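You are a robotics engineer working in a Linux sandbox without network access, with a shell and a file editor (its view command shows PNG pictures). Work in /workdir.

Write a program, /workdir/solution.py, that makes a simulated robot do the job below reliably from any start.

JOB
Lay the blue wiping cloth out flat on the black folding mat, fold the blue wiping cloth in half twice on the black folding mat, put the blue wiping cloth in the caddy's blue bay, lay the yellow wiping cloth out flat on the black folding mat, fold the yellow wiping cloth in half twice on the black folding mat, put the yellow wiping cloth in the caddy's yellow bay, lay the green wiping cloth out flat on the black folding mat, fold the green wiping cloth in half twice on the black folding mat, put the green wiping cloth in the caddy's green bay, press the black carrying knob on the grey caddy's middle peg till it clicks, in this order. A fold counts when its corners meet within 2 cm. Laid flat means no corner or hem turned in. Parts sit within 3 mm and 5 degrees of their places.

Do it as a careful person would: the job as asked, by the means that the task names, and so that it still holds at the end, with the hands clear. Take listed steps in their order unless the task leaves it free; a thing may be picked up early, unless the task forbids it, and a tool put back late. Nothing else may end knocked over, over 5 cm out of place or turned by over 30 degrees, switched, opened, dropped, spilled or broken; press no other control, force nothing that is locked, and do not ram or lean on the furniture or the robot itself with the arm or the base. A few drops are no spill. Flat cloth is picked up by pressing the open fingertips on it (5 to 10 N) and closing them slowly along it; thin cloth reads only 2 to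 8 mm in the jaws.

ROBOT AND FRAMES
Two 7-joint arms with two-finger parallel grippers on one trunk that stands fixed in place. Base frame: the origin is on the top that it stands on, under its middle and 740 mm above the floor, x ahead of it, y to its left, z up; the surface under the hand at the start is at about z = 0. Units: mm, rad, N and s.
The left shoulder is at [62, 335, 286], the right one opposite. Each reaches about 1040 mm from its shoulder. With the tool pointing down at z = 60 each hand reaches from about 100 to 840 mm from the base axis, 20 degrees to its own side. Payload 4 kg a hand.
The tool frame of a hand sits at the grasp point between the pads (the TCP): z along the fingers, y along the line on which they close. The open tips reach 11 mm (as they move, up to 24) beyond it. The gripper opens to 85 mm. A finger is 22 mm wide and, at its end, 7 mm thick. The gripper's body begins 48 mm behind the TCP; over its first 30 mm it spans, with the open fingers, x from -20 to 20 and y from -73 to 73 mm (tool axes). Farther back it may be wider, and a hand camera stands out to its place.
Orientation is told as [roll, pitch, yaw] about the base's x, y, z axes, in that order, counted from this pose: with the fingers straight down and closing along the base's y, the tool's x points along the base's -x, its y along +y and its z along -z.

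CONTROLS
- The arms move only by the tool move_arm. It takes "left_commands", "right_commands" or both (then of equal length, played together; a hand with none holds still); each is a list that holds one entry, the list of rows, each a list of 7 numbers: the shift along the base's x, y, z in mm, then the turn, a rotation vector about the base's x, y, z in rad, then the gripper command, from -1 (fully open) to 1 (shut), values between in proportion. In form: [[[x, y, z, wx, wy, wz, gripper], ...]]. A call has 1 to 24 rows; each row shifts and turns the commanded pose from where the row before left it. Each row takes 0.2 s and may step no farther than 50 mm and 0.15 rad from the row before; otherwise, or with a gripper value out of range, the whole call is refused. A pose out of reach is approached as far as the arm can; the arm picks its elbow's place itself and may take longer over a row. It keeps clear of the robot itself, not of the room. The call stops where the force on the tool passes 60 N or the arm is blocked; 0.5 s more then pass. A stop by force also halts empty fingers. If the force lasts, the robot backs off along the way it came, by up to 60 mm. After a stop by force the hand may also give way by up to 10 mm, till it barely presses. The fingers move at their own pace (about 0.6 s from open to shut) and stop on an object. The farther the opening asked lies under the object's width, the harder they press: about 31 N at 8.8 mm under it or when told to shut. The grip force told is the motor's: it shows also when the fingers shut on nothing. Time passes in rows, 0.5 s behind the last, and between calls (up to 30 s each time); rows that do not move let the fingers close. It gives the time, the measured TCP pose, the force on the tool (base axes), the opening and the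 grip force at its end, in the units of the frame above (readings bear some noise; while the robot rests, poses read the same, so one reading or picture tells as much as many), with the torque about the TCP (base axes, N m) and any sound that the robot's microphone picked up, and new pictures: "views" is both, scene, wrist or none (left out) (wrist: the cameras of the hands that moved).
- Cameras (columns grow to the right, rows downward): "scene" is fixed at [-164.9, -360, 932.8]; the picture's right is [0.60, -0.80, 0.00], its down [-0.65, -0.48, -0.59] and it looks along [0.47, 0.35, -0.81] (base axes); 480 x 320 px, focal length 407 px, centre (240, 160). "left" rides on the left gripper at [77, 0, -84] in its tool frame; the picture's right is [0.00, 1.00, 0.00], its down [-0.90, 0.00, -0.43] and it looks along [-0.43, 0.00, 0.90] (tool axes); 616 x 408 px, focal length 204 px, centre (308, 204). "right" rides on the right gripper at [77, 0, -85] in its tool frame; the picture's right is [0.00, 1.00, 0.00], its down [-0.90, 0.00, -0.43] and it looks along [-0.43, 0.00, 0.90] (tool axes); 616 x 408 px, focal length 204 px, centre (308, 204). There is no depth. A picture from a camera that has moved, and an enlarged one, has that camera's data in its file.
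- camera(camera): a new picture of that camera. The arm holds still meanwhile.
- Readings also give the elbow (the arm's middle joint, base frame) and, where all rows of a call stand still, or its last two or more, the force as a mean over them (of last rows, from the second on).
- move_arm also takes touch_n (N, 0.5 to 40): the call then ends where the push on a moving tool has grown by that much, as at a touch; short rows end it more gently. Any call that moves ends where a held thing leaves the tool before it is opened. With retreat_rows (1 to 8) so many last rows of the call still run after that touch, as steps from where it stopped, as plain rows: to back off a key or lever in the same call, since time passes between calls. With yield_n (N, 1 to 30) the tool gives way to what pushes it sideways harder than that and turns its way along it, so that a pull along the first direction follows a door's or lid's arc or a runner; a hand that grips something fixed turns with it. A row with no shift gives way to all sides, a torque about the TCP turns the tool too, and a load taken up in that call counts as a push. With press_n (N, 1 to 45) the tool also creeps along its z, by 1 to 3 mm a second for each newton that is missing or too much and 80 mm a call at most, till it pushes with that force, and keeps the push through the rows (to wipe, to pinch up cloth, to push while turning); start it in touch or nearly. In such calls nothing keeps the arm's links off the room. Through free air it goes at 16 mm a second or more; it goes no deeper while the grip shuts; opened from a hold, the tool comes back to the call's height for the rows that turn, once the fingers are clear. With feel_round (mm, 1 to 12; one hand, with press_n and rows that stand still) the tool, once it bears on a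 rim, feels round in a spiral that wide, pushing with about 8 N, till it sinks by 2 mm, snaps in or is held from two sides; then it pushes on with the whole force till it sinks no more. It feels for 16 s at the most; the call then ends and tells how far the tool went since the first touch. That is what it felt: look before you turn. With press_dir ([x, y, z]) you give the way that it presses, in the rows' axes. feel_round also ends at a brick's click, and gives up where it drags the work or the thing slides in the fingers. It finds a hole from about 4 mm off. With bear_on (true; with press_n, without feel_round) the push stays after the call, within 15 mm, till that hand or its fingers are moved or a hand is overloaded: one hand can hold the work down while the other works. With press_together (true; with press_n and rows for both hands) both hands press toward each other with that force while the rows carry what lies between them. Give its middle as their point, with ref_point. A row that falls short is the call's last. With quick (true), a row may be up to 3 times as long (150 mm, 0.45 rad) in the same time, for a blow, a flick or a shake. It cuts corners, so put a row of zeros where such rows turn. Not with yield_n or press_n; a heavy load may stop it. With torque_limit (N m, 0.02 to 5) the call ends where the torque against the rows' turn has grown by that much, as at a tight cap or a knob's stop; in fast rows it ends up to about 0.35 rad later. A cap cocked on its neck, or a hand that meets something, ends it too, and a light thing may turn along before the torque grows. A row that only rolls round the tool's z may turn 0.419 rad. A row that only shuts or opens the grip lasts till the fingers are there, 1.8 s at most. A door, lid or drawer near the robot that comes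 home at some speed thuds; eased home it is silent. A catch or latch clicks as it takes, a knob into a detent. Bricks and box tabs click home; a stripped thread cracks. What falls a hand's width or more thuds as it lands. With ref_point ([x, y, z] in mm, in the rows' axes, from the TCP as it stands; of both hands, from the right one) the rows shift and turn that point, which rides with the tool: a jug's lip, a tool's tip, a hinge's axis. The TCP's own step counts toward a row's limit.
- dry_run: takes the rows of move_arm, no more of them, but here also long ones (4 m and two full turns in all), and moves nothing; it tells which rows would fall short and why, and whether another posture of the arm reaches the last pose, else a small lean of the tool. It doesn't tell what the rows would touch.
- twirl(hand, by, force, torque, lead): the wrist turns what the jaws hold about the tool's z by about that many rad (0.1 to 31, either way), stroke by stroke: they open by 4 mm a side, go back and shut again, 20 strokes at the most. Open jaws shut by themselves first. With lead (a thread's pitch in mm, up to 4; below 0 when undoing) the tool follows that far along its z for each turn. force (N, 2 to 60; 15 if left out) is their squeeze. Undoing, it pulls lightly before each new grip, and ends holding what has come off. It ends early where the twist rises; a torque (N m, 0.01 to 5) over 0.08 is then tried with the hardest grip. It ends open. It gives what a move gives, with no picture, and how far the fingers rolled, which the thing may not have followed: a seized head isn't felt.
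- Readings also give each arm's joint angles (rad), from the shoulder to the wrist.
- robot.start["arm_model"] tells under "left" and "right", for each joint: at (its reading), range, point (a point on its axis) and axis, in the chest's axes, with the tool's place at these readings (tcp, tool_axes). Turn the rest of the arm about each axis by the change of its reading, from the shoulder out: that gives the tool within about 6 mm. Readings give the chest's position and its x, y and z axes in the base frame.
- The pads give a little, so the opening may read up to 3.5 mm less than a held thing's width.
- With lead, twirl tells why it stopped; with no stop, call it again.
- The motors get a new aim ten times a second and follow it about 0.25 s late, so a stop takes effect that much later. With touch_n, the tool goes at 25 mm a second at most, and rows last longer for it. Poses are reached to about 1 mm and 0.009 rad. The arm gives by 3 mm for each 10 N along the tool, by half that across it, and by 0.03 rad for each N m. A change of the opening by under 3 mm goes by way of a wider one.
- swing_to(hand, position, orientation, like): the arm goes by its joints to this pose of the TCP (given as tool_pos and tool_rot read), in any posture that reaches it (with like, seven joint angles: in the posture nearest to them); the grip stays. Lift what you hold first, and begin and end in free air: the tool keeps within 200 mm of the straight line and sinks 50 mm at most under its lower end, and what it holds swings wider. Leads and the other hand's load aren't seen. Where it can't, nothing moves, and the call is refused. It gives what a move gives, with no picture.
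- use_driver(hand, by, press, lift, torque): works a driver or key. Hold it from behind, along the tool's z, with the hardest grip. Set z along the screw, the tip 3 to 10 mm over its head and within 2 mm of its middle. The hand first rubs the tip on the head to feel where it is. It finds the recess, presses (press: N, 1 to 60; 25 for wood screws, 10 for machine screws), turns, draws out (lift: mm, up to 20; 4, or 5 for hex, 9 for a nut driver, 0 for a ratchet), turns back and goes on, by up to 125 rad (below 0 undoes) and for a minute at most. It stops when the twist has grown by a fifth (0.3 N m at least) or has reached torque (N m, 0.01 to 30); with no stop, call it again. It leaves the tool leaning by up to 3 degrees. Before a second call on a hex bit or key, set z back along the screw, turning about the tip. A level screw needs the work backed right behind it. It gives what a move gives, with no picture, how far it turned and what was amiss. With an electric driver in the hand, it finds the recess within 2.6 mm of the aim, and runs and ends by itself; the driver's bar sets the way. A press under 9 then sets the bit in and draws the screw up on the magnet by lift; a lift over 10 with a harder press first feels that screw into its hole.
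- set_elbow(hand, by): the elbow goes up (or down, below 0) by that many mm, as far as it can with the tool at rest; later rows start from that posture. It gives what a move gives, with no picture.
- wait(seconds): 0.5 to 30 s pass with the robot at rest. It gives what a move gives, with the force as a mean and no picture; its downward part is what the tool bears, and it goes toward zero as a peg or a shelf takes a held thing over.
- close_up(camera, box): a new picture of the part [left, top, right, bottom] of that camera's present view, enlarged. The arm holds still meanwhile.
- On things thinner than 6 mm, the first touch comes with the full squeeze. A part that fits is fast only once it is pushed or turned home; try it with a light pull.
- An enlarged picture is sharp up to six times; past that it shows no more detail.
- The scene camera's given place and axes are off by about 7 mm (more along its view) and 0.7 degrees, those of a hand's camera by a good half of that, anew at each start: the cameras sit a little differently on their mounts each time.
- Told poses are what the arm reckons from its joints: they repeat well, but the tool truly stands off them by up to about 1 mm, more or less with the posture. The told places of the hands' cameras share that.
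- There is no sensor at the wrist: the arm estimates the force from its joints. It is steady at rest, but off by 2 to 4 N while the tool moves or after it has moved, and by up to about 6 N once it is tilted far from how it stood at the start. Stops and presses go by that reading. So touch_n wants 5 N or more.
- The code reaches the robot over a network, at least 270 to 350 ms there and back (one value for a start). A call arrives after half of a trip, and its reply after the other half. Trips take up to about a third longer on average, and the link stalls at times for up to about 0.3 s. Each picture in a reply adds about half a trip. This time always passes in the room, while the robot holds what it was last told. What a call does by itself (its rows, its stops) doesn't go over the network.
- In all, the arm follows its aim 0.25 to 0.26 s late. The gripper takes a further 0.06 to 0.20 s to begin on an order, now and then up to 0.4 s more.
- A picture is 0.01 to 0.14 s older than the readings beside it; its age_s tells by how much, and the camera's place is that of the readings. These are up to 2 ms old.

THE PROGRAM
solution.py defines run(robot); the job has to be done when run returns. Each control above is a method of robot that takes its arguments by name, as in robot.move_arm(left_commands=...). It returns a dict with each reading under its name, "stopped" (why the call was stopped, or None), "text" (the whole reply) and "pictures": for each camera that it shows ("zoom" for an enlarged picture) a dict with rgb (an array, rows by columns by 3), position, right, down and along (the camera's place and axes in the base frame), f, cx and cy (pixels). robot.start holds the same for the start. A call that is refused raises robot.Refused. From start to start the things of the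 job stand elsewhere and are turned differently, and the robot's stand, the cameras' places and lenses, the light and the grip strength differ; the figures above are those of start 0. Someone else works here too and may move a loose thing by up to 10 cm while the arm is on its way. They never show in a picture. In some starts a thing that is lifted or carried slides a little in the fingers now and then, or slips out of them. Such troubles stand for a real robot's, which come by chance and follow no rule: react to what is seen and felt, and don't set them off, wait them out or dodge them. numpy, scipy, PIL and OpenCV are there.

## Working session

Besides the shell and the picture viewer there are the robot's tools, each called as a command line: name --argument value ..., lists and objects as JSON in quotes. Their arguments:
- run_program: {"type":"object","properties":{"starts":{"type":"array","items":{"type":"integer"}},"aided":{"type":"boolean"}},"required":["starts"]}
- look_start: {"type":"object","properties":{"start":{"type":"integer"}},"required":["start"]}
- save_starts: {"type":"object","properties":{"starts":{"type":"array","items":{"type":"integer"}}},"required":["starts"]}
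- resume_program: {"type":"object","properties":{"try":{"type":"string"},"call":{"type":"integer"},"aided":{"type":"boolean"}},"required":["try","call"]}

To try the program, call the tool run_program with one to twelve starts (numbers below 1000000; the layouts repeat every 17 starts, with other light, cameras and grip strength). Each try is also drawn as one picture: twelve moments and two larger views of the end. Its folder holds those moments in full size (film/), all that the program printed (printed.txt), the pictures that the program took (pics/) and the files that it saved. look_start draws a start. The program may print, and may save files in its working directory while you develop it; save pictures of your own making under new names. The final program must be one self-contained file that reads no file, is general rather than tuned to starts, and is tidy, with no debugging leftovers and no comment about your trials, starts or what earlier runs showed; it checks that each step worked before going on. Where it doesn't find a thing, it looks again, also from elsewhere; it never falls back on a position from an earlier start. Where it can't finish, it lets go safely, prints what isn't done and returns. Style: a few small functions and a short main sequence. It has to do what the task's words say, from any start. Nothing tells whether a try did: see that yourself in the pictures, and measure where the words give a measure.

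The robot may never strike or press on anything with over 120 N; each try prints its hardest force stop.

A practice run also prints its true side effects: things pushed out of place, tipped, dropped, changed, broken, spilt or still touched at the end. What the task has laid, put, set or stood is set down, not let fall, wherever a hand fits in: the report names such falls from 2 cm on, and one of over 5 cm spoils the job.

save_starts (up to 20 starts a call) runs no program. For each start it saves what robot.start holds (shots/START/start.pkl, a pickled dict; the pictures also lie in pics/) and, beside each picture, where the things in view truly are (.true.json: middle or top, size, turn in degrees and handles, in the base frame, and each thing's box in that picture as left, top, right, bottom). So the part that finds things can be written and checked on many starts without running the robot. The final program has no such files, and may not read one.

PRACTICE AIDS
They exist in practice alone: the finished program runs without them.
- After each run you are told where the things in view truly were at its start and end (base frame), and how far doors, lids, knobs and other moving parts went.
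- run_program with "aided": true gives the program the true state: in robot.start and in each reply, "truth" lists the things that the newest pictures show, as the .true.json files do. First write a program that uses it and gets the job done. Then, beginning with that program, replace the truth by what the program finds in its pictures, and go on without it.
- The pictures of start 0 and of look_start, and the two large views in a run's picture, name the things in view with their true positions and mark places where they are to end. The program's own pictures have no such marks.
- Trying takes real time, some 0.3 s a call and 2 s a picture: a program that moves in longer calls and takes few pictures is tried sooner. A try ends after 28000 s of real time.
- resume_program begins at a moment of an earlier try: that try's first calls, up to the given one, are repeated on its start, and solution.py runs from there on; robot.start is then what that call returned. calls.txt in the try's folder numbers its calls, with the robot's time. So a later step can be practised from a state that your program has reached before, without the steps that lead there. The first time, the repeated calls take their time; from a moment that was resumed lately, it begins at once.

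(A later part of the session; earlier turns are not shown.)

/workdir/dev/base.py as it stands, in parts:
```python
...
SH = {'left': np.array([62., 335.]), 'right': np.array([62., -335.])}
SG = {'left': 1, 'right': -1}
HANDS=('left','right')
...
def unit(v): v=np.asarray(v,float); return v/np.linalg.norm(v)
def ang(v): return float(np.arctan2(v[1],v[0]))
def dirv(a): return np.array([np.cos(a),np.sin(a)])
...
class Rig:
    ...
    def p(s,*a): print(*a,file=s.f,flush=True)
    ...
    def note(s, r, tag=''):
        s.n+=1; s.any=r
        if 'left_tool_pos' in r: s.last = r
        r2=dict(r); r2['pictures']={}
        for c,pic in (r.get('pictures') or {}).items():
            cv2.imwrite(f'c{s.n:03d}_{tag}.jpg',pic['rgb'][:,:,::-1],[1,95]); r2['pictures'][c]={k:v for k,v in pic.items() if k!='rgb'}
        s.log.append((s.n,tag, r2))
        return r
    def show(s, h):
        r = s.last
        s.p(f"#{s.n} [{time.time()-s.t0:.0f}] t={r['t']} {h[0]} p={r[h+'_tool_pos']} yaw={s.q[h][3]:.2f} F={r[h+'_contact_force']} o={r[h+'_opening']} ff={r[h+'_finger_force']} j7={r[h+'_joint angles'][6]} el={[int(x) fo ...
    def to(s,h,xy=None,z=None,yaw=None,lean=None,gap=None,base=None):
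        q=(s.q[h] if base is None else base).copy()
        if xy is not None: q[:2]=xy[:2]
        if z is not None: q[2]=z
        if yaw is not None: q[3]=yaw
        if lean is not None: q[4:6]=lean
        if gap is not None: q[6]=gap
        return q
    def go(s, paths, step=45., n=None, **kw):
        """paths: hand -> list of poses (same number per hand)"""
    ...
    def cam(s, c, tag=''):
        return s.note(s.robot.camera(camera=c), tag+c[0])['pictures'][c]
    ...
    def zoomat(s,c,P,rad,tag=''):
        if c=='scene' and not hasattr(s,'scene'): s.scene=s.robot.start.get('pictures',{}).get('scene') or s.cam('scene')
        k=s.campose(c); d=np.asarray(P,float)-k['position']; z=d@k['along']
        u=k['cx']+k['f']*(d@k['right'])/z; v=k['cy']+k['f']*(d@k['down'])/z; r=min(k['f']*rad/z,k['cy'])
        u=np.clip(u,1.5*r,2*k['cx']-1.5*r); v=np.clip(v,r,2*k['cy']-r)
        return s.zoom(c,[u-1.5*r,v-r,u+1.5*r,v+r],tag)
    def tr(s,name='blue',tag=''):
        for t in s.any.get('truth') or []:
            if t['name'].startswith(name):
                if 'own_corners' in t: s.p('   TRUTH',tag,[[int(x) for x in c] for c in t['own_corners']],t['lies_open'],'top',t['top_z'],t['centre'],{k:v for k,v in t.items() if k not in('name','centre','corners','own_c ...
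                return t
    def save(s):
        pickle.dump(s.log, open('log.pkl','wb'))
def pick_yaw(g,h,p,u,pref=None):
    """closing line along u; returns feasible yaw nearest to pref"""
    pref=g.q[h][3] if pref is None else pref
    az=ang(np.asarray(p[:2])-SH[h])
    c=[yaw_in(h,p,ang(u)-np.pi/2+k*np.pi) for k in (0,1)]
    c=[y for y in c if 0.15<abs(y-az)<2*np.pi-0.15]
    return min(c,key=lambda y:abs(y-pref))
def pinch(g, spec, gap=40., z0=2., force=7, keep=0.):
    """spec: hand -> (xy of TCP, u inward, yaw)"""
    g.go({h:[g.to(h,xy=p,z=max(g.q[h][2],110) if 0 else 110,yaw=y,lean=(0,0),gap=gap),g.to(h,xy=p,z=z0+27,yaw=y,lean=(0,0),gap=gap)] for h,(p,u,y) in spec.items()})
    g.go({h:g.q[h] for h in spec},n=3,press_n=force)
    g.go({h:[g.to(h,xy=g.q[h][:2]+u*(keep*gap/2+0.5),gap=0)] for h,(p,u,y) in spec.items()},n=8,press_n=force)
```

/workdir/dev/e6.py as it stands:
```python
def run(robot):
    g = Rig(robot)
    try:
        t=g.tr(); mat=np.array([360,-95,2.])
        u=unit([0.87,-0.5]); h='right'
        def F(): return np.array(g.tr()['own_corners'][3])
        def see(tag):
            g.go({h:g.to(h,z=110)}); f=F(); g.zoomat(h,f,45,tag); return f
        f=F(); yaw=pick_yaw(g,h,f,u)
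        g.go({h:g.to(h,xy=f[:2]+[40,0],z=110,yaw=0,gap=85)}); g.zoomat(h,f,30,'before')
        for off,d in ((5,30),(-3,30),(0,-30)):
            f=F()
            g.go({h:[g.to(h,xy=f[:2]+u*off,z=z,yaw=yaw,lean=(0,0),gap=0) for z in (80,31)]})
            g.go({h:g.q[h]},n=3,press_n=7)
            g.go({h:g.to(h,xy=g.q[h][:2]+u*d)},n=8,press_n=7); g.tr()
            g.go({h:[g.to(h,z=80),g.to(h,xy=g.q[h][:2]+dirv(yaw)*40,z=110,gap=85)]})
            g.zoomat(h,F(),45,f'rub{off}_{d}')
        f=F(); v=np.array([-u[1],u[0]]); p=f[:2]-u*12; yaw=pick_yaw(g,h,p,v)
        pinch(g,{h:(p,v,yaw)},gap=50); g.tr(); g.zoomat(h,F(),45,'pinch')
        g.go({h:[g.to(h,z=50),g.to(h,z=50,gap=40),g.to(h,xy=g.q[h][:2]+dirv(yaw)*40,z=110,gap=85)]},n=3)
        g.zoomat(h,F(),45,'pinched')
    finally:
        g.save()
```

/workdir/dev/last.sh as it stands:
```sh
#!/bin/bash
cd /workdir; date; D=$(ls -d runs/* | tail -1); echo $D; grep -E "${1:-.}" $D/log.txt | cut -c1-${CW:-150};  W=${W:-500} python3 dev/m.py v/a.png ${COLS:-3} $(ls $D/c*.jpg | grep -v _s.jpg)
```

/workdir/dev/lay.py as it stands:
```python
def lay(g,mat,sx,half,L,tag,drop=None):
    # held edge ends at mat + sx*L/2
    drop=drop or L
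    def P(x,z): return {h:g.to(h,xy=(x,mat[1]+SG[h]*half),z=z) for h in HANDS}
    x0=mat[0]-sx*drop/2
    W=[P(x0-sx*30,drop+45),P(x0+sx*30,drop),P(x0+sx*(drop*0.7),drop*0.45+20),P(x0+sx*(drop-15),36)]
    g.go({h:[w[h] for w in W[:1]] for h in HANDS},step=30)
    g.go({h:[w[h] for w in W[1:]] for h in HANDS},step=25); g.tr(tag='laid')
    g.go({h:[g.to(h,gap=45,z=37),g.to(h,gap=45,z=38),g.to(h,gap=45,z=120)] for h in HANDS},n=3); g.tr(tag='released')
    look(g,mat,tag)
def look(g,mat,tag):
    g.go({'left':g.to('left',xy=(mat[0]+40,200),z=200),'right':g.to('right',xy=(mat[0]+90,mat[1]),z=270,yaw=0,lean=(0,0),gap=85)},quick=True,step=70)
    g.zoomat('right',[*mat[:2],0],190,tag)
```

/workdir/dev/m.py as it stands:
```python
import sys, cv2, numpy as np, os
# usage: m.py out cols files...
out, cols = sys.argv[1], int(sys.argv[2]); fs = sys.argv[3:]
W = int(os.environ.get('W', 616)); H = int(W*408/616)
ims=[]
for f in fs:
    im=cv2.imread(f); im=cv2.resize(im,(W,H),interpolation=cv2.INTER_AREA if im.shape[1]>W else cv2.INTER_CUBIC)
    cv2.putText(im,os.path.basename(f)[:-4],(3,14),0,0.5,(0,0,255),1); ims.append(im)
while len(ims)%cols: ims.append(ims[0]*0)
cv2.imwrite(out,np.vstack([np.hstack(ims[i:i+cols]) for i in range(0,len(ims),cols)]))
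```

resume_program --try "004_start5" --call 17 --aided true

```text
start 5: the program ran to its end; ended at 67 s after 23 calls; force stops 0; side effects: none; picture: runs/009_start5/film.png
truly, at the start (base frame, mm): blue wiping cloth middle [339.0, -49.0, 17.0], its own corners [[345.0, 41.0, 3.0], [382.0, -77.0, 3.0], [373.0, -162.0, 11.0], [297.0, -19.0, 4.0]], 42% lying open; black folding mat top [360.0, -95.0, 2.0], turned -90.0 degrees; caddy's blue bay top [278.0, 166.0, 4.0], turned -90.0 degrees; yellow wiping cloth middle [246.0, -372.0, 23.0], its own corners [[181.0, -368.0, 5.0], [192.0, -438.0, 6.0], [364.0, -379.0, 1.0], [238.0, -269.0, 1.0]], 33% lying open; caddy's yellow bay top [278.0, 331.0, 4.0], turned -90.0 degrees; green wiping cloth middle [506.0, -396.0, 17.0], its own corners [[432.0, -331.0, 23.0], [527.0, -343.0, 1.0], [599.0, -369.0, 1.0], [562.0, -504.0, 7.0]], 36% lying open; caddy's green bay top [443.0, 166.0, 4.0], turned -90.0 degrees; black carrying knob middle [405.0, 313.0, 29.0], turned -152.0 degrees; grey caddy middle [360.0, 248.0, 27.0], turned -90.0 degrees; glove box middle [670.0, 140.0, 30.0], turned -93.0 degrees; swab box middle [670.0, -70.0, 23.0], turned -91.0 degrees; hand paste tin middle [670.0, -260.0, 30.0], turned -90.0 degrees
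truly, at the end (base frame, mm): blue wiping cloth middle [406.0, -111.0, 6.0], its own corners [[472.0, 26.0, 9.0], [480.0, -202.0, 3.0], [317.0, -258.0, 3.0], [286.0, -30.0, 3.0]], 86% lying open; black folding mat top [360.0, -95.0, 2.0], turned -90.0 degrees; caddy's blue bay top [278.0, 166.0, 4.0], turned -90.0 degrees; yellow wiping cloth middle [246.0, -372.0, 23.0], its own corners [[181.0, -368.0, 5.0], [192.0, -438.0, 6.0], [364.0, -379.0, 1.0], [238.0, -269.0, 1.0]], 33% lying open; green wiping cloth middle [506.0, -396.0, 17.0], its own corners [[432.0, -331.0, 23.0], [527.0, -343.0, 1.0], [599.0, -369.0, 1.0], [562.0, -504.0, 7.0]], 36% lying open; caddy's green bay top [443.0, 166.0, 4.0], turned -90.0 degrees; black carrying knob middle [405.0, 313.0, 29.0], turned -152.0 degrees; grey caddy middle [360.0, 248.0, 27.0], turned -90.0 degrees; glove box middle [670.0, 140.0, 30.0], turned -93.0 degrees; swab box middle [670.0, -70.0, 23.0], turned -91.0 degrees; hand paste tin middle [670.0, -260.0, 30.0], turned -90.0 degrees
```

```bash
W=400 CW=110 /workdir/dev/last.sh | uniq
```

```text
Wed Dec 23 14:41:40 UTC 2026
runs/009_start5
   TRUTH  [[472, 26, 9], [480, -202, 3], [317, -258, 3], [286, -30, 3]] 0.86 top 22.0 [406.0, -111.0, 6.0] {}
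SHORT right 44 [3.06, -1.012, 1.618, 1.913, 1.052, 1.349, 1.372]
#1 [2] t=38.7 r p=[352.5, -43.7, 142.0] yaw=0.00 F=[-0.1, 0.2, -0.3] o=85.2 ff=0.0 j7=1.372 el=[412, -347, 514
   TRUTH  [[472, 26, 9], [480, -202, 3], [317, -258, 3], [286, -30, 3]] 0.86 top 22.0 [406.0, -111.0, 6.0] {}
SHORT right 124 [3.06, -0.953, 1.682, 1.93, 1.018, 1.265, 1.265]
#3 [4] t=40.5 r p=[349.9, -43.0, 139.3] yaw=-2.09 F=[1.1, 1.3, -1.0] o=75.2 ff=0.1 j7=1.265 el=[398, -344, 534
#4 [5] t=42.7 r p=[350.6, -43.5, 131.2] yaw=-2.09 F=[-0.7, 0.2, 0.6] o=0.0 ff=30.0 j7=1.257 el=[402, -344, 529
#5 [7] t=45.1 r p=[377.1, -58.5, 105.3] yaw=-2.09 F=[0.7, 0.0, -0.5] o=0.0 ff=29.2 j7=1.272 el=[424, -362, 494
   TRUTH  [[472, 26, 9], [480, -202, 3], [317, -258, 3], [286, -30, 3]] 0.86 top 22.0 [406.0, -111.0, 6.0] {}
#6 [9] t=46.5 r p=[357.1, -93.4, 113.0] yaw=-2.09 F=[-0.6, -0.9, 0.7] o=85.2 ff=0.0 j7=1.241 el=[410, -394, 50
   TRUTH  [[472, 26, 9], [480, -202, 3], [317, -258, 3], [286, -30, 3]] 0.86 top 22.0 [406.0, -111.0, 6.0] {}
SHORT right 82 [3.061, -1.103, 1.614, 2.084, 1.182, 1.304, 1.051]
#8 [10] t=48.4 r p=[320.2, -60.3, 97.4] yaw=-2.09 F=[0.7, 1.9, 0.4] o=28.0 ff=0.0 j7=1.051 el=[432, -347, 481]
#9 [12] t=50.3 r p=[321.8, -60.9, 92.2] yaw=-2.09 F=[0.9, -0.6, 0.3] o=0.0 ff=28.9 j7=1.042 el=[434, -348, 479
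#10 [14] t=52.7 r p=[349.1, -75.3, 69.0] yaw=-2.09 F=[-0.6, 0.3, -1.7] o=0.0 ff=29.3 j7=1.091 el=[446, -370, 4
   TRUTH  [[472, 26, 9], [480, -202, 3], [317, -258, 3], [286, -30, 3]] 0.86 top 22.0 [406.0, -111.0, 6.0] {}
#11 [15] t=54.1 r p=[328.1, -110.5, 111.7] yaw=-2.09 F=[-0.8, -0.2, -1.4] o=85.2 ff=0.1 j7=1.101 el=[425, -406
   TRUTH  [[472, 26, 9], [480, -202, 3], [317, -258, 3], [286, -30, 3]] 0.86 top 22.0 [406.0, -111.0, 6.0] {}
SHORT right 77 [3.065, -1.112, 1.588, 2.131, 1.192, 1.311, 0.991]
#13 [16] t=55.9 r p=[305.9, -66.7, 96.2] yaw=-2.09 F=[1.1, 0.2, -1.9] o=28.0 ff=0.1 j7=0.991 el=[434, -347, 47
#14 [18] t=57.7 r p=[308.1, -66.6, 90.7] yaw=-2.09 F=[-1.3, 1.1, -1.0] o=0.0 ff=27.7 j7=0.984 el=[436, -349, 4
#15 [19] t=58.8 r p=[308.1, -66.7, 90.8] yaw=-2.09 F=[-0.9, 1.6, -0.9] o=0.0 ff=27.8 j7=0.984 el=[436, -349, 4
   TRUTH  [[472, 26, 9], [480, -202, 3], [317, -258, 3], [286, -30, 3]] 0.86 top 22.0 [406.0, -111.0, 6.0] {}
SHORT right 44 [3.056, -1.122, 1.597, 2.138, 1.21, 1.299, 0.984]
#16 [19] t=59.8 r p=[308.1, -66.7, 90.8] yaw=-2.09 F=[-1.1, 1.6, -1.0] o=0.0 ff=27.7 j7=0.984 el=[436, -349, 4
   TRUTH  [[472, 26, 9], [480, -202, 3], [317, -258, 3], [286, -30, 3]] 0.86 top 22.0 [406.0, -111.0, 6.0] {}
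SHORT right 82 [3.061, -1.155, 1.555, 2.135, 1.223, 1.342, 1.127]
#18 [21] t=61.5 r p=[307.2, -63.5, 94.1] yaw=-0.52 F=[0.1, 0.2, -1.0] o=79.6 ff=0.1 j7=1.127 el=[442, -349, 46
#19 [22] t=63.4 r p=[308.9, -62.8, 87.5] yaw=-0.52 F=[1.6, 0.0, 0.2] o=49.6 ff=0.0 j7=1.117 el=[444, -351, 457
#20 [23] t=64.6 r p=[310.5, -62.5, 85.6] yaw=-0.52 F=[-0.3, -0.1, -0.5] o=43.6 ff=0.0 j7=1.133 el=[441, -349, 
   TRUTH  [[472, 26, 9], [480, -202, 3], [317, -258, 3], [286, -30, 3]] 0.86 top 22.0 [406.0, -111.0, 6.0] {}
SHORT right 47 [3.058, -1.147, 1.597, 2.136, 1.236, 1.3, 1.131]
#22 [24] t=66.6 r p=[310.5, -62.5, 85.6] yaw=-0.52 F=[-0.4, -0.4, -0.4] o=0.0 ff=18.6 j7=1.131 el=[441, -349, 
   TRUTH  [[472, 26, 9], [480, -202, 3], [317, -258, 3], [286, -30, 3]] 0.86 top 22.0 [406.0, -111.0, 6.0] {}
```

View /workdir/v/a.png

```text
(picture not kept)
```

```bash
cd /workdir; python3 - <<'E'
import pickle, numpy as np
for s in range(17):
    d=pickle.load(open(f'shots/{s}/start.pkl','rb'))
    print(s,*[np.round(d[h+'_joint angles'],1).tolist()+[[int(x) for x in d[h+'_elbow']]] for h in ('left','right')], np.round(d['left_tool_rot'][2],2),np.round(d['right_tool_rot'][2],2), d['arm_model']['left']['point'][0], d['arm_model']['right']['point'][0])
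E
```

```text
0 [0.3, 0.4, -0.3, 1.3, 0.1, 1.5, 2.5, [213, 281, 675]] [-0.7, 0.7, -1.2, 1.6, 0.6, 1.4, 2.6, [247, -505, 620]] 0.0 -0.0 [60.0, 330.0, -128.3] [60.0, -330.0, -128.3]
1 [0.4, 0.5, -0.4, 1.5, 0.2, 1.2, 2.4, [242, 267, 660]] [-0.7, 0.7, -1.5, 1.7, 0.7, 1.4, 2.3, [256, -528, 600]] -0.0 -0.0 [60.0, 330.0, -128.3] [60.0, -330.0, -128.3]
2 [0.4, 0.5, -0.3, 1.4, 0.1, 1.3, 2.4, [233, 258, 662]] [0.5, 0.5, 1.0, 1.6, -0.4, 1.3, -2.6, [236, -237, 656]] 0.0 0.0 [60.0, 330.0, -128.3] [60.0, -330.0, -128.3]
3 [0.4, 0.7, -0.3, 1.0, 0.2, 1.5, 2.5, [298, 240, 621]] [-0.9, 0.7, -1.6, 1.7, 0.7, 1.5, 2.4, [218, -543, 613]] 0.0 -0.0 [60.0, 330.0, -128.3] [60.0, -330.0, -128.3]
4 [0.4, 0.7, -0.4, 0.9, 0.2, 1.6, 2.5, [299, 242, 621]] [0.5, 0.5, 1.0, 1.5, -0.4, 1.4, -2.6, [250, -236, 649]] 0.0 0.0 [60.0, 330.0, -128.3] [60.0, -330.0, -128.3]
5 [0.2, 0.4, -0.6, 1.4, 0.2, 1.4, 2.4, [215, 312, 676]] [2.0, -0.5, 1.2, 1.8, 0.5, 1.6, 2.3, [160, -520, 648]] 0.0 0.0 [60.0, 330.0, -128.3] [60.0, -330.0, -128.3]
6 [0.2, 0.4, -0.5, 1.6, 0.2, 1.2, 2.4, [230, 306, 670]] [-0.9, 0.8, -1.6, 1.8, 0.8, 1.5, 2.3, [229, -562, 593]] 0.0 -0.0 [60.0, 330.0, -128.3] [60.0, -330.0, -128.3]
7 [0.4, 0.5, -0.3, 1.4, 0.2, 1.3, 2.4, [244, 249, 654]] [2.1, -0.6, 1.3, 1.8, 0.5, 1.5, 2.2, [181, -514, 644]] 0.0 -0.0 [60.0, 330.0, -128.3] [60.0, -330.0, -128.3]
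8 [0.3, 0.6, -0.4, 1.1, 0.2, 1.5, 2.5, [291, 274, 632]] [1.0, 0.5, 1.5, 1.9, -0.5, 1.3, -2.5, [186, -153, 646]] -0.0 0.0 [60.0, 330.0, -128.3] [60.0, -330.0, -128.3]
9 [0.3, 0.4, -0.3, 1.3, 0.1, 1.4, 2.5, [214, 281, 674]] [-2.2, -0.8, -1.4, 1.8, -0.7, 1.6, -2.2, [233, -92, 586]] 0.0 0.0 [60.0, 330.0, -128.3] [60.0, -330.0, -128.3]
10 [0.3, 0.6, -0.4, 1.1, 0.2, 1.5, 2.5, [293, 266, 631]] [2.1, -0.6, 1.3, 1.8, 0.5, 1.5, 2.3, [182, -507, 646]] 0.0 -0.0 [60.0, 330.0, -128.3] [60.0, -330.0, -128.3]
11 [0.2, 0.4, -0.5, 1.5, 0.2, 1.3, 2.4, [230, 296, 669]] [0.8, 0.5, 1.3, 1.6, -0.5, 1.4, -2.6, [203, -199, 659]] 0.0 0.0 [60.0, 330.0, -128.3] [60.0, -330.0, -128.3]
12 [0.2, 0.4, -0.5, 1.4, 0.2, 1.3, 2.4, [227, 297, 670]] [0.4, 0.5, 1.1, 1.4, -0.4, 1.5, -2.5, [254, -264, 654]] -0.0 0.0 [60.0, 330.0, -128.3] [60.0, -330.0, -128.3]
13 [0.4, 0.3, -0.4, 1.5, 0.1, 1.4, 2.3, [158, 298, 693]] [0.5, 0.5, 1.0, 1.5, -0.5, 1.3, -2.6, [255, -231, 644]] -0.0 0.0 [60.0, 330.0, -128.3] [60.0, -330.0, -128.3]
14 [0.2, 0.4, -0.5, 1.5, 0.2, 1.3, 2.4, [221, 306, 673]] [0.5, 0.4, 1.0, 1.7, -0.3, 1.3, -2.5, [206, -263, 675]] 0.0 -0.0 [60.0, 330.0, -128.3] [60.0, -330.0, -128.3]
15 [0.4, 0.7, -0.4, 1.0, 0.2, 1.5, 2.5, [301, 246, 619]] [0.6, 0.4, 1.1, 1.6, -0.3, 1.4, -2.6, [197, -252, 676]] 0.0 0.0 [60.0, 330.0, -128.3] [60.0, -330.0, -128.3]
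16 [0.2, 0.4, -0.5, 1.5, 0.2, 1.2, 2.4, [237, 297, 665]] [0.5, 0.5, 1.1, 1.5, -0.5, 1.4, -2.5, [257, -236, 645]] 0.0 -0.0 [60.0, 330.0, -128.3] [60.0, -330.0, -128.3]
```

```bash
cd /workdir; cat >> dev/base.py <<'E'
def swing(g,h,xy,z,yaw):
    az=ang(np.asarray(xy[:2])-SH[h]); s=SG[h]
    like=[-s*az,0.4,0,1.6,0,1.2,np.pi-s*(yaw-az)]
    try:
        g.note(g.robot.swing_to(hand=h,position=[float(xy[0]),float(xy[1]),float(z)],orientation=[0,0,float((yaw+np.pi)%(2*np.pi)-np.pi)],like=like))
        g.q[h][:6]=[xy[0],xy[1],z,yaw,0,0]; g.show(h); g.p('  joints',g.last[h+'_joint angles'])
    except g.robot.Refused as e: g.p('REFUSED',e)
E
sed -i "s/        f=F(); yaw=pick_yaw(g,h,f,u)/        swing(g,h,(400,-150),250,-0.5)\n&/" dev/e6.py
cat dev/base.py dev/lay.py dev/e6.py > solution.py
```

```text
(no output)
```

resume_program --try "004_start5" --call 17 --aided true

```text
start 5: the program ran to its end; ended at 91 s after 24 calls; force stops 0; side effects: none; picture: runs/010_start5/film.png
truly, at the start (base frame, mm): blue wiping cloth middle [339.0, -49.0, 17.0], its own corners [[345.0, 41.0, 3.0], [382.0, -77.0, 3.0], [373.0, -162.0, 11.0], [297.0, -19.0, 4.0]], 42% lying open; black folding mat top [360.0, -95.0, 2.0], turned -90.0 degrees; caddy's blue bay top [278.0, 166.0, 4.0], turned -90.0 degrees; yellow wiping cloth middle [246.0, -372.0, 23.0], its own corners [[181.0, -368.0, 5.0], [192.0, -438.0, 6.0], [364.0, -379.0, 1.0], [238.0, -269.0, 1.0]], 33% lying open; caddy's yellow bay top [278.0, 331.0, 4.0], turned -90.0 degrees; green wiping cloth middle [506.0, -396.0, 17.0], its own corners [[432.0, -331.0, 23.0], [527.0, -343.0, 1.0], [599.0, -369.0, 1.0], [562.0, -504.0, 7.0]], 36% lying open; caddy's green bay top [443.0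, 166.0, 4.0], turned -90.0 degrees; black carrying knob middle [405.0, 313.0, 29.0], turned -152.0 degrees; grey caddy middle [360.0, 248.0, 27.0], turned -90.0 degrees; glove box middle [670.0, 140.0, 30.0], turned -93.0 degrees; swab box middle [670.0, -70.0, 23.0], turned -91.0 degrees; hand paste tin middle [670.0, -260.0, 30.0], turned -90.0 degrees
truly, at the end (base frame, mm): blue wiping cloth middle [397.0, -106.0, 5.0], its own corners [[476.0, 29.0, 3.0], [480.0, -200.0, 3.0], [297.0, -249.0, 3.0], [275.0, -13.0, 3.0]], 90% lying open; black folding mat top [360.0, -95.0, 2.0], turned -90.0 degrees; caddy's blue bay top [278.0, 166.0, 4.0], turned -90.0 degrees; yellow wiping cloth middle [246.0, -372.0, 23.0], its own corners [[181.0, -368.0, 5.0], [192.0, -438.0, 6.0], [364.0, -379.0, 1.0], [238.0, -269.0, 1.0]], 33% lying open; caddy's yellow bay top [278.0, 331.0, 4.0], turned -90.0 degrees; green wiping cloth middle [506.0, -396.0, 17.0], its own corners [[432.0, -331.0, 23.0], [527.0, -343.0, 1.0], [599.0, -369.0, 1.0], [562.0, -504.0, 7.0]], 36% lying open; caddy's green bay top [443.0, 166.0, 4.0], turned -90.0 degrees; black carrying knob middle [405.0, 313.0, 29.0], turned -152.0 degrees; grey caddy middle [360.0, 248.0, 27.0], turned -90.0 degrees; glove box middle [670.0, 140.0, 30.0], turned -93.0 degrees; swab box middle [670.0, -70.0, 23.0], turned -91.0 degrees
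```

```bash
W=400 CW=100 /workdir/dev/last.sh | uniq
```

```text
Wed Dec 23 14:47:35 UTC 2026
runs/010_start5
   TRUTH  [[472, 26, 9], [480, -202, 3], [317, -258, 3], [286, -30, 3]] 0.86 top 22.0 [406.0, -111.0
#1 [4] t=44.0 r p=[400.1, -149.9, 250.1] yaw=-0.50 F=[2.3, -0.3, -1.5] o=85.2 ff=0.0 j7=2.126 el=[15
  joints [0.396, 0.244, -0.112, 1.77, 0.031, 1.126, 2.126]
   TRUTH  [[472, 26, 9], [480, -202, 3], [317, -258, 3], [286, -30, 3]] 0.86 top 22.0 [406.0, -111.0
#2 [6] t=46.1 r p=[325.1, -29.5, 109.9] yaw=0.00 F=[1.1, -0.5, -0.8] o=85.2 ff=0.1 j7=2.11 el=[223, 
   TRUTH  [[472, 26, 9], [480, -202, 3], [317, -258, 3], [286, -30, 3]] 0.86 top 22.0 [406.0, -111.0
#4 [9] t=51.1 r p=[290.8, -33.4, 30.6] yaw=-2.09 F=[0.4, 0.6, -1.6] o=0.0 ff=26.4 j7=0.473 el=[183, 
#5 [11] t=52.5 r p=[290.8, -32.5, 26.6] yaw=-2.09 F=[-2.5, -0.4, 9.4] o=0.0 ff=26.3 j7=0.48 el=[187,
#6 [15] t=55.0 r p=[317.4, -46.6, 26.6] yaw=-2.09 F=[-4.2, 1.7, 6.6] o=0.0 ff=26.5 j7=0.539 el=[206,
   TRUTH  [[472, 26, 9], [480, -202, 3], [317, -258, 3], [311, -44, 2]] 0.8 top 22.0 [408.0, -112.0,
#7 [18] t=56.8 r p=[297.0, -82.9, 108.7] yaw=-2.09 F=[-1.0, 1.1, 0.8] o=85.2 ff=0.0 j7=0.463 el=[148
   TRUTH  [[472, 26, 9], [480, -202, 3], [317, -258, 3], [293, -30, 3]] 0.85 top 22.0 [406.0, -111.0
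#9 [20] t=58.9 r p=[289.5, -30.3, 28.6] yaw=-2.09 F=[0.0, 2.1, -0.8] o=0.0 ff=29.5 j7=0.452 el=[183,
#10 [22] t=60.3 r p=[290.2, -30.1, 26.6] yaw=-2.09 F=[-2.0, 1.3, 8.2] o=0.0 ff=29.7 j7=0.457 el=[184
#11 [26] t=62.8 r p=[316.5, -44.1, 26.7] yaw=-2.09 F=[-0.8, 1.9, 8.0] o=0.0 ff=30.1 j7=0.517 el=[204
   TRUTH  [[472, 26, 9], [480, -202, 3], [317, -258, 3], [320, -44, 2]] 0.8 top 24.0 [408.0, -112.0,
#12 [29] t=64.4 r p=[296.4, -80.5, 108.6] yaw=-2.09 F=[-0.1, 0.0, 0.3] o=85.2 ff=0.0 j7=0.442 el=[14
   TRUTH  [[472, 26, 9], [480, -202, 3], [317, -258, 3], [301, -31, 3]] 0.84 top 22.0 [407.0, -111.0
#14 [31] t=66.5 r p=[300.7, -32.3, 29.3] yaw=-2.09 F=[-0.5, -0.5, -1.5] o=0.0 ff=30.1 j7=0.433 el=[1
#15 [33] t=68.0 r p=[300.9, -32.1, 26.7] yaw=-2.09 F=[-2.9, -0.3, 8.6] o=0.0 ff=29.6 j7=0.438 el=[19
#16 [37] t=70.4 r p=[276.6, -17.4, 26.7] yaw=-2.09 F=[2.9, 1.0, 6.1] o=0.0 ff=30.7 j7=0.375 el=[176,
   TRUTH  [[476, 29, 3], [480, -200, 3], [298, -250, 3], [277, -17, 2]] 0.91 top 19.0 [396.0, -106.0
#17 [39] t=72.0 r p=[254.5, -52.3, 109.5] yaw=-2.09 F=[2.5, 3.3, -1.7] o=85.2 ff=0.0 j7=0.291 el=[12
   TRUTH  [[476, 29, 3], [480, -200, 3], [298, -250, 3], [277, -17, 3]] 0.91 top 19.0 [397.0, -106.0
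#19 [42] t=76.1 r p=[264.1, -12.2, 27.5] yaw=-3.66 F=[1.0, 0.8, -1.8] o=50.0 ff=0.0 j7=-0.827 el=[11
#20 [44] t=77.6 r p=[264.0, -11.2, 22.1] yaw=-3.66 F=[-1.4, -0.1, 9.4] o=50.4 ff=2.2 j7=-0.819 el=[1
#21 [56] t=86.6 r p=[264.0, -11.0, 25.3] yaw=-3.66 F=[-0.3, -2.9, 7.2] o=0.0 ff=30.2 j7=-0.834 el=[1
   TRUTH  [[476, 29, 3], [480, -200, 3], [297, -249, 3], [291, -16, 3]] 0.89 top 19.0 [397.0, -106.0
#23 [61] t=90.8 r p=[229.3, 8.5, 108.6] yaw=-3.66 F=[0.0, 0.4, -1.7] o=85.2 ff=0.1 j7=-1.108 el=[55,
   TRUTH  [[476, 29, 3], [480, -200, 3], [297, -249, 3], [275, -13, 3]] 0.9 top 19.0 [397.0, -106.0,
```

View /workdir/v/a.png

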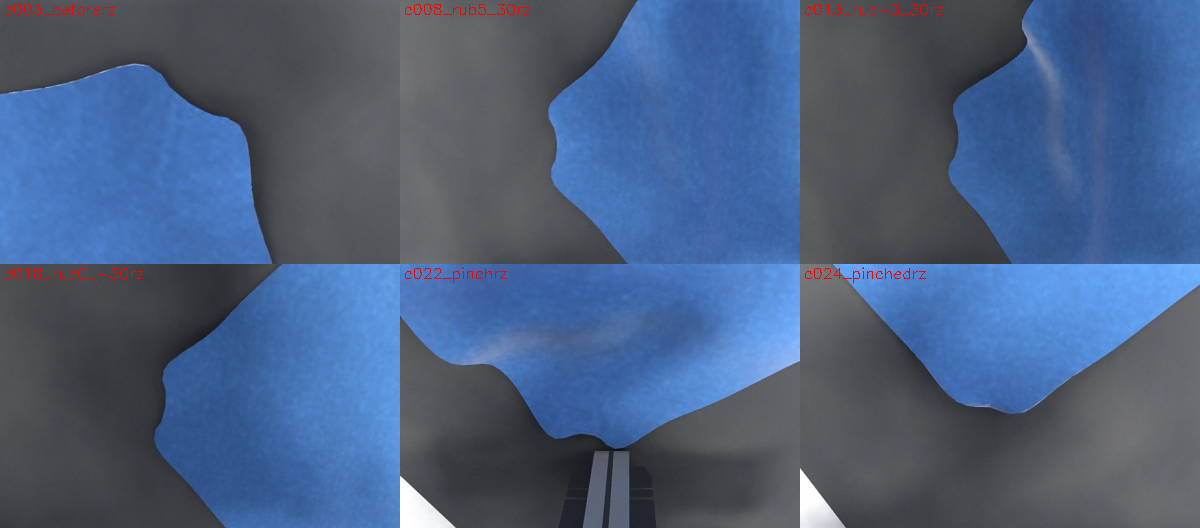

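```bash
cd /workdir
cat > dev/e7.py <<'E'
def run(robot):
    g = Rig(robot)
    try:
        u=unit([0.8,-0.6]); h='right'
        def F(tag=''): return np.array(g.tr(tag=tag)['own_corners'][3])
        def see(tag):
            g.go({h:[g.to(h,z=80),g.to(h,xy=g.q[h][:2]+dirv(g.q[h][3])*40,z=110,gap=85)]})
            g.zoomat(h,F(tag),50,tag)
        swing(g,h,(300,-50),150,-2)
        for tag,a,off,gap,lift in (('small',0,-2,30,0),('mid',0,6,46,25),('edge',0.785,6,50,25),('cross',1.57,0,60,25),('deep',0,20,76,40)):
            w=dirv(ang(u)+a); f=F(); p=f[:2]+w*off
            if tag=='cross': p=p+u*5
            pinch(g,{h:(p,w,pick_yaw(g,h,p,w,-1.5))},gap=gap,keep=0 if tag=='cross' else 1,force=6); F('shut')
            p=g.q[h][:2].copy(); z=g.q[h][2]+5
            g.go({h:[g.to(h,z=z+lift),g.to(h,z=z+lift,gap=gap),g.to(h,z=z+lift+1,gap=gap)]},n=3)
            see(tag)
    finally:
        g.save()
E
cat dev/base.py dev/lay.py dev/e7.py > solution.py
```

```text
(no output)
```

resume_program --try "010_start5" --call 23 --aided true

```text
start 5: the program ran to its end; ended at 123 s after 31 calls; force stops 0; side effects: none; picture: runs/011_start5/film.png
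truly, at the start (base frame, mm): blue wiping cloth middle [339.0, -49.0, 17.0], its own corners [[345.0, 41.0, 3.0], [382.0, -77.0, 3.0], [373.0, -162.0, 11.0], [297.0, -19.0, 4.0]], 42% lying open; black folding mat top [360.0, -95.0, 2.0], turned -90.0 degrees; caddy's blue bay top [278.0, 166.0, 4.0], turned -90.0 degrees; yellow wiping cloth middle [246.0, -372.0, 23.0], its own corners [[181.0, -368.0, 5.0], [192.0, -438.0, 6.0], [364.0, -379.0, 1.0], [238.0, -269.0, 1.0]], 33% lying open; caddy's yellow bay top [278.0, 331.0, 4.0], turned -90.0 degrees; green wiping cloth middle [506.0, -396.0, 17.0], its own corners [[432.0, -331.0, 23.0], [527.0, -343.0, 1.0], [599.0, -369.0, 1.0], [562.0, -504.0, 7.0]], 36% lying open; caddy's green bay top [443.0, 166.0, 4.0], turned -90.0 degrees; black carrying knob middle [405.0, 313.0, 29.0], turned -152.0 degrees; grey caddy middle [360.0, 248.0, 27.0], turned -90.0 degrees; glove box middle [670.0, 140.0, 30.0], turned -93.0 degrees; swab box middle [670.0, -70.0, 23.0], turned -91.0 degrees; hand paste tin middle [670.0, -260.0, 30.0], turned -90.0 degrees
truly, at the end (base frame, mm): blue wiping cloth middle [392.0, -99.0, 6.0], its own corners [[483.0, 45.0, 3.0], [480.0, -189.0, 3.0], [288.0, -236.0, 3.0], [297.0, -51.0, 18.0]], 87% lying open; black folding mat top [360.0, -95.0, 2.0], turned -90.0 degrees; caddy's blue bay top [278.0, 166.0, 4.0], turned -90.0 degrees; yellow wiping cloth middle [246.0, -372.0, 23.0], its own corners [[181.0, -368.0, 5.0], [192.0, -438.0, 6.0], [364.0, -379.0, 1.0], [238.0, -269.0, 1.0]], 33% lying open; caddy's yellow bay top [278.0, 331.0, 4.0], turned -90.0 degrees; green wiping cloth middle [506.0, -396.0, 17.0], its own corners [[432.0, -331.0, 23.0], [527.0, -343.0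, 1.0], [599.0, -369.0, 1.0], [562.0, -504.0, 7.0]], 36% lying open; caddy's green bay top [443.0, 166.0, 4.0], turned -90.0 degrees; black carrying knob middle [405.0, 313.0, 29.0], turned -152.0 degrees; grey caddy middle [360.0, 248.0, 27.0], turned -90.0 degrees; glove box middle [670.0, 140.0, 30.0], turned -93.0 degrees; swab box middle [670.0, -70.0, 23.0], turned -91.0 degrees; hand paste tin middle [670.0, -260.0, 30.0], turned -90.0 degrees
```

```bash
W=400 CW=100 /workdir/dev/last.sh 'TRUTH [a-z]|ff=[1-9][0-9]|SHORT|REF' | uniq
```

```text
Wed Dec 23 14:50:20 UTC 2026
runs/011_start5
#1 [4] t=57.8 r p=[300.3, -49.5, 150.6] yaw=-2.00 F=[0.0, 1.4, -1.2] o=0.0 ff=26.6 j7=0.112 el=[189,
#4 [12] t=63.4 r p=[300.2, -37.8, 26.7] yaw=-2.21 F=[1.0, 1.2, 5.1] o=1.6 ff=27.5 j7=-0.206 el=[247,
   TRUTH shut [[472, 26, 9], [480, -202, 3], [317, -258, 3], [301, -38, 3]] 0.83 top 22.0 [407.0, -1
   TRUTH small [[472, 26, 9], [480, -202, 3], [317, -258, 3], [288, -28, 3]] 0.84 top 22.0 [406.0, -
#10 [29] t=74.0 r p=[311.4, -45.5, 26.8] yaw=-2.21 F=[-1.7, 1.4, 7.9] o=2.0 ff=36.7 j7=-0.178 el=[25
   TRUTH shut [[472, 26, 9], [480, -202, 3], [317, -258, 3], [311, -47, 3]] 0.81 top 22.0 [407.0, -1
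   TRUTH mid [[472, 26, 9], [480, -202, 3], [317, -258, 3], [290, -31, 3]] 0.84 top 22.0 [406.0, -11
#16 [43] t=85.5 r p=[320.1, -27.1, 26.7] yaw=-1.43 F=[-2.1, -0.1, 6.2] o=2.0 ff=36.4 j7=0.4 el=[287,
   TRUTH shut [[481, 30, 5], [480, -202, 3], [310, -253, 3], [323, -39, 5]] 0.82 top 25.0 [406.0, -1
   TRUTH edge [[480, 30, 3], [481, -200, 3], [306, -250, 3], [289, -28, 3]] 0.87 top 20.0 [403.0, -1
   TRUTH shut [[478, 46, 3], [480, -189, 3], [289, -235, 3], [301, -35, 23]] 0.84 top 23.0 [394.0, -
   TRUTH cross [[480, 45, 3], [480, -189, 3], [290, -237, 3], [277, -37, 21]] 0.89 top 23.0 [392.0, 
#28 [89] t=117.3 r p=[323.3, -71.8, 26.9] yaw=-2.21 F=[-2.6, 0.8, 6.9] o=2.4 ff=36.3 j7=-0.147 el=[2
   TRUTH shut [[483, 45, 3], [480, -189, 3], [290, -236, 3], [328, -67, 12]] 0.81 top 27.0 [397.0, -
   TRUTH deep [[483, 45, 3], [480, -189, 3], [288, -236, 3], [297, -51, 18]] 0.87 top 27.0 [392.0, -
```

View /workdir/v/a.png

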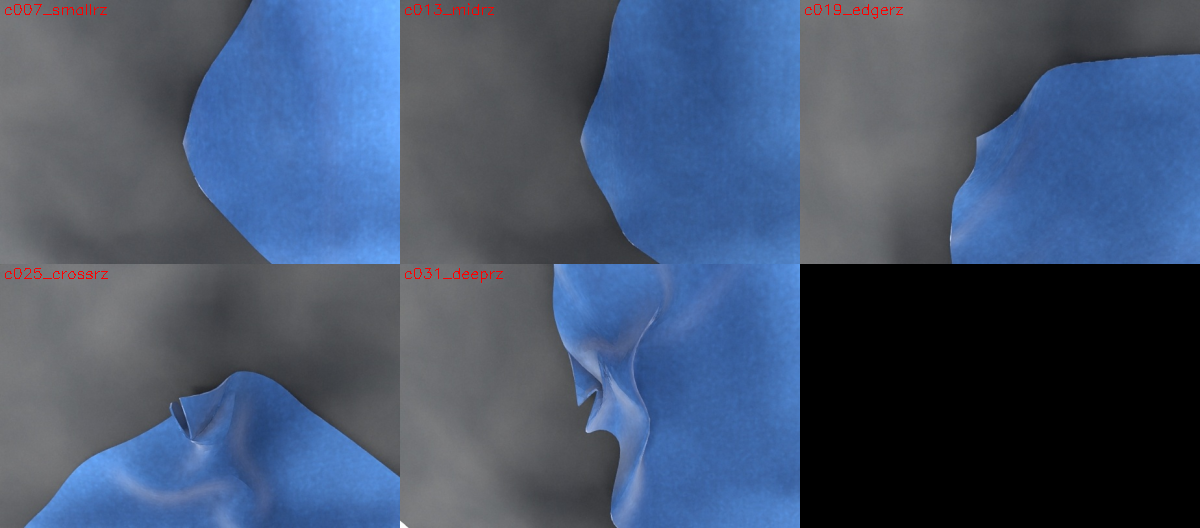

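```bash
cd /workdir
cat >> dev/base.py <<'E'
def over(g,h,P,z=330,yaw=None,shift=0.):
    """pose with the camera straight above P"""
    yaw=SG[h]*np.pi/2 if yaw is None else yaw
    return g.to(h,xy=np.asarray(P[:2])+dirv(yaw)*(77-shift),z=z,yaw=yaw,lean=(0,0),gap=85)
def park(g,h,mat):
    return g.to(h,xy=(mat[0]+60,170 if h=='left' else -380),z=230,yaw=SG[h]*0.8,lean=(0,0),gap=85)
def view(g,mat,P,tag,name,rad=180,stereo=False):
    g.go({'left':park(g,'left',mat),'right':over(g,'right',P,shift=45)},quick=True,step=90)
    g.zoomat('right',[*P[:2],0],rad,tag); g.tr(name,tag)
    if stereo:
        g.go({'right':g.to('right',xy=g.q['right'][:2]+[70,0])}); g.zoomat('right',[*P[:2],0],rad,tag+'B')
def pinch(g, spec, gap=46., z0=2., force=7, keep=1.):
    """spec: hand -> (xy of TCP, u inward, yaw)"""
    g.go({h:g.to(h,xy=p,z=110,yaw=y,lean=(0,0),gap=gap) for h,(p,u,y) in spec.items()},quick=True,step=80)
    g.go({h:g.to(h,z=z0+25) for h in spec},step=30)
    g.go({h:[g.q[h],g.to(h,xy=g.q[h][:2]+u*(keep*gap/4+1),gap=gap/2),g.to(h,xy=g.q[h][:2]+u*(keep*gap/2+2),gap=0)] for h,(p,u,y) in spec.items()},n=4,press_n=force)
E
cat > dev/e8.py <<'E'
def lay(g,mat,sx,half,drop,name):
    def P(x,z): return {h:g.to(h,xy=(x,mat[1]+SG[h]*half),z=z) for h in HANDS}
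    x0=mat[0]-sx*120
    W=[P(x0-sx*30,drop+45),P(x0+sx*30,drop),P(x0+sx*(drop*0.7),drop*0.45+20),P(x0+sx*(drop-5),38)]
    g.go({h:[w[h] for w in W[:1]] for h in HANDS},step=30)
    g.go({h:[w[h] for w in W[1:]] for h in HANDS},step=28)
    g.go({h:[g.to(h,gap=45,z=39),g.to(h,gap=45,z=120)] for h in HANDS},n=4)
def grab(g,name,pairs):
    t=g.tr(name); C=np.array(t['own_corners']); m=np.array(t['centre']); spec={}
    for h,i in pairs.items():
        u=unit((m-C[i])[:2]) if (name,i)!=('blue',1) or t['lies_open']>0.7 else unit(unit((m-C[i])[:2])+unit((C[0]-C[i])[:2]))
        p=C[i][:2]+u*18; spec[h]=(p,u,pick_yaw(g,h,p,u,SG[h]*1.2 if h=='right' and name!='blue' and len(pairs)==1 and g.q['left'][6]>0 else None))
    pinch(g,spec,gap=44)
    return {h:(spec[h][2],ang(spec[h][1])) for h in spec}
def turn_to(g,h,held,target):
    yaw,a=held; y=yaw+target-a
    az=ang(np.array([360,-95+SG[h]*90])-SH[h]); lo=az+SG[h]*0.3
    c=[lo+SG[h]*np.clip(SG[h]*(y+k*2*np.pi-lo),0,5.6) for k in (-1,0,1)]
    return min(c,key=lambda v:abs(v-yaw)+3*abs((v-y+np.pi)%(2*np.pi)-np.pi))
def run(robot):
    g = Rig(robot)
    try:
        mat=np.array(g.tr('black fold')['top'])
        swing(g,'left',(mat[0]+60,170),280,0.8); swing(g,'right',(mat[0]+60,-330),300,-1.57)
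        for name,(a,b) in (('blue',(0,1)),('yellow',(3,2)),('green',(0,3))):
            g.cam('scene','x'); t=g.tr(name)
            view(g,mat,np.array(t['centre']) if t else np.array([mat[0]+130,-390]),name+'0',name,rad=140,stereo=True)
            if name!='blue':
                if name=='yellow': a,b=b,a
                grab(g,name,{'right':a})
                g.go({'right':[g.to('right',z=45),g.to('right',xy=(mat[0],0),z=40)]},step=35)
                g.go({'right':[g.to('right',gap=45,z=41),g.to('right',gap=45,z=120)]},n=4)
                view(g,mat,np.array(g.tr(name)['centre']),name+'1',name,rad=160,stereo=True)
            g.go({'right':park(g,'right',mat)},quick=True,step=90)
            held=grab(g,name,{'left':a})
            g.go({'left':g.to('left',xy=g.q['left'][:2]+[0,60 if name=='blue' else 20],z=90 if name=='blue' else 50)})
            held.update(grab(g,name,{'right':b}))
            g.go({h:[g.to(h,z=150),g.to(h,xy=(mat[0],mat[1]+SG[h]*85),z=310,yaw=turn_to(g,h,held[h],-SG[h]*np.pi/2))] for h in HANDS}); g.tr(name,'up')
            g.go({h:g.to(h,xy=(mat[0],mat[1]+SG[h]*108)) for h in HANDS},step=4,touch_n=5); g.tr(name,'stretched')
            half=(g.q['left'][1]-g.q['right'][1])/2-3
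            lay(g,mat,1,half,210,name)
            view(g,mat,mat,name+'laid',name,stereo=True)
            if name=='green': break
            m=np.array(g.tr(name)['centre']); u=np.array([0,1.])
            g.go({'right':park(g,'right',mat)},quick=True,step=90)
            pinch(g,{'left':(m[:2],u,0.)},gap=70,keep=0.3)
            bay=(mat[0]-82,165 if name=='blue' else 300)
            g.go({'left':[g.to('left',z=270),g.to('left',xy=bay,z=270,yaw=0.8),g.to('left',xy=bay,z=70,yaw=0.8),g.to('left',xy=bay,z=71,yaw=0.8,gap=40),g.to('left',xy=bay,z=72,yaw=0.8,gap=40),g.to('left',xy=bay,z=200,yaw=0.8,gap=40)]})
    finally:
        g.save()
E
cat dev/base.py dev/e8.py > solution.py
```

```text
(no output)
```

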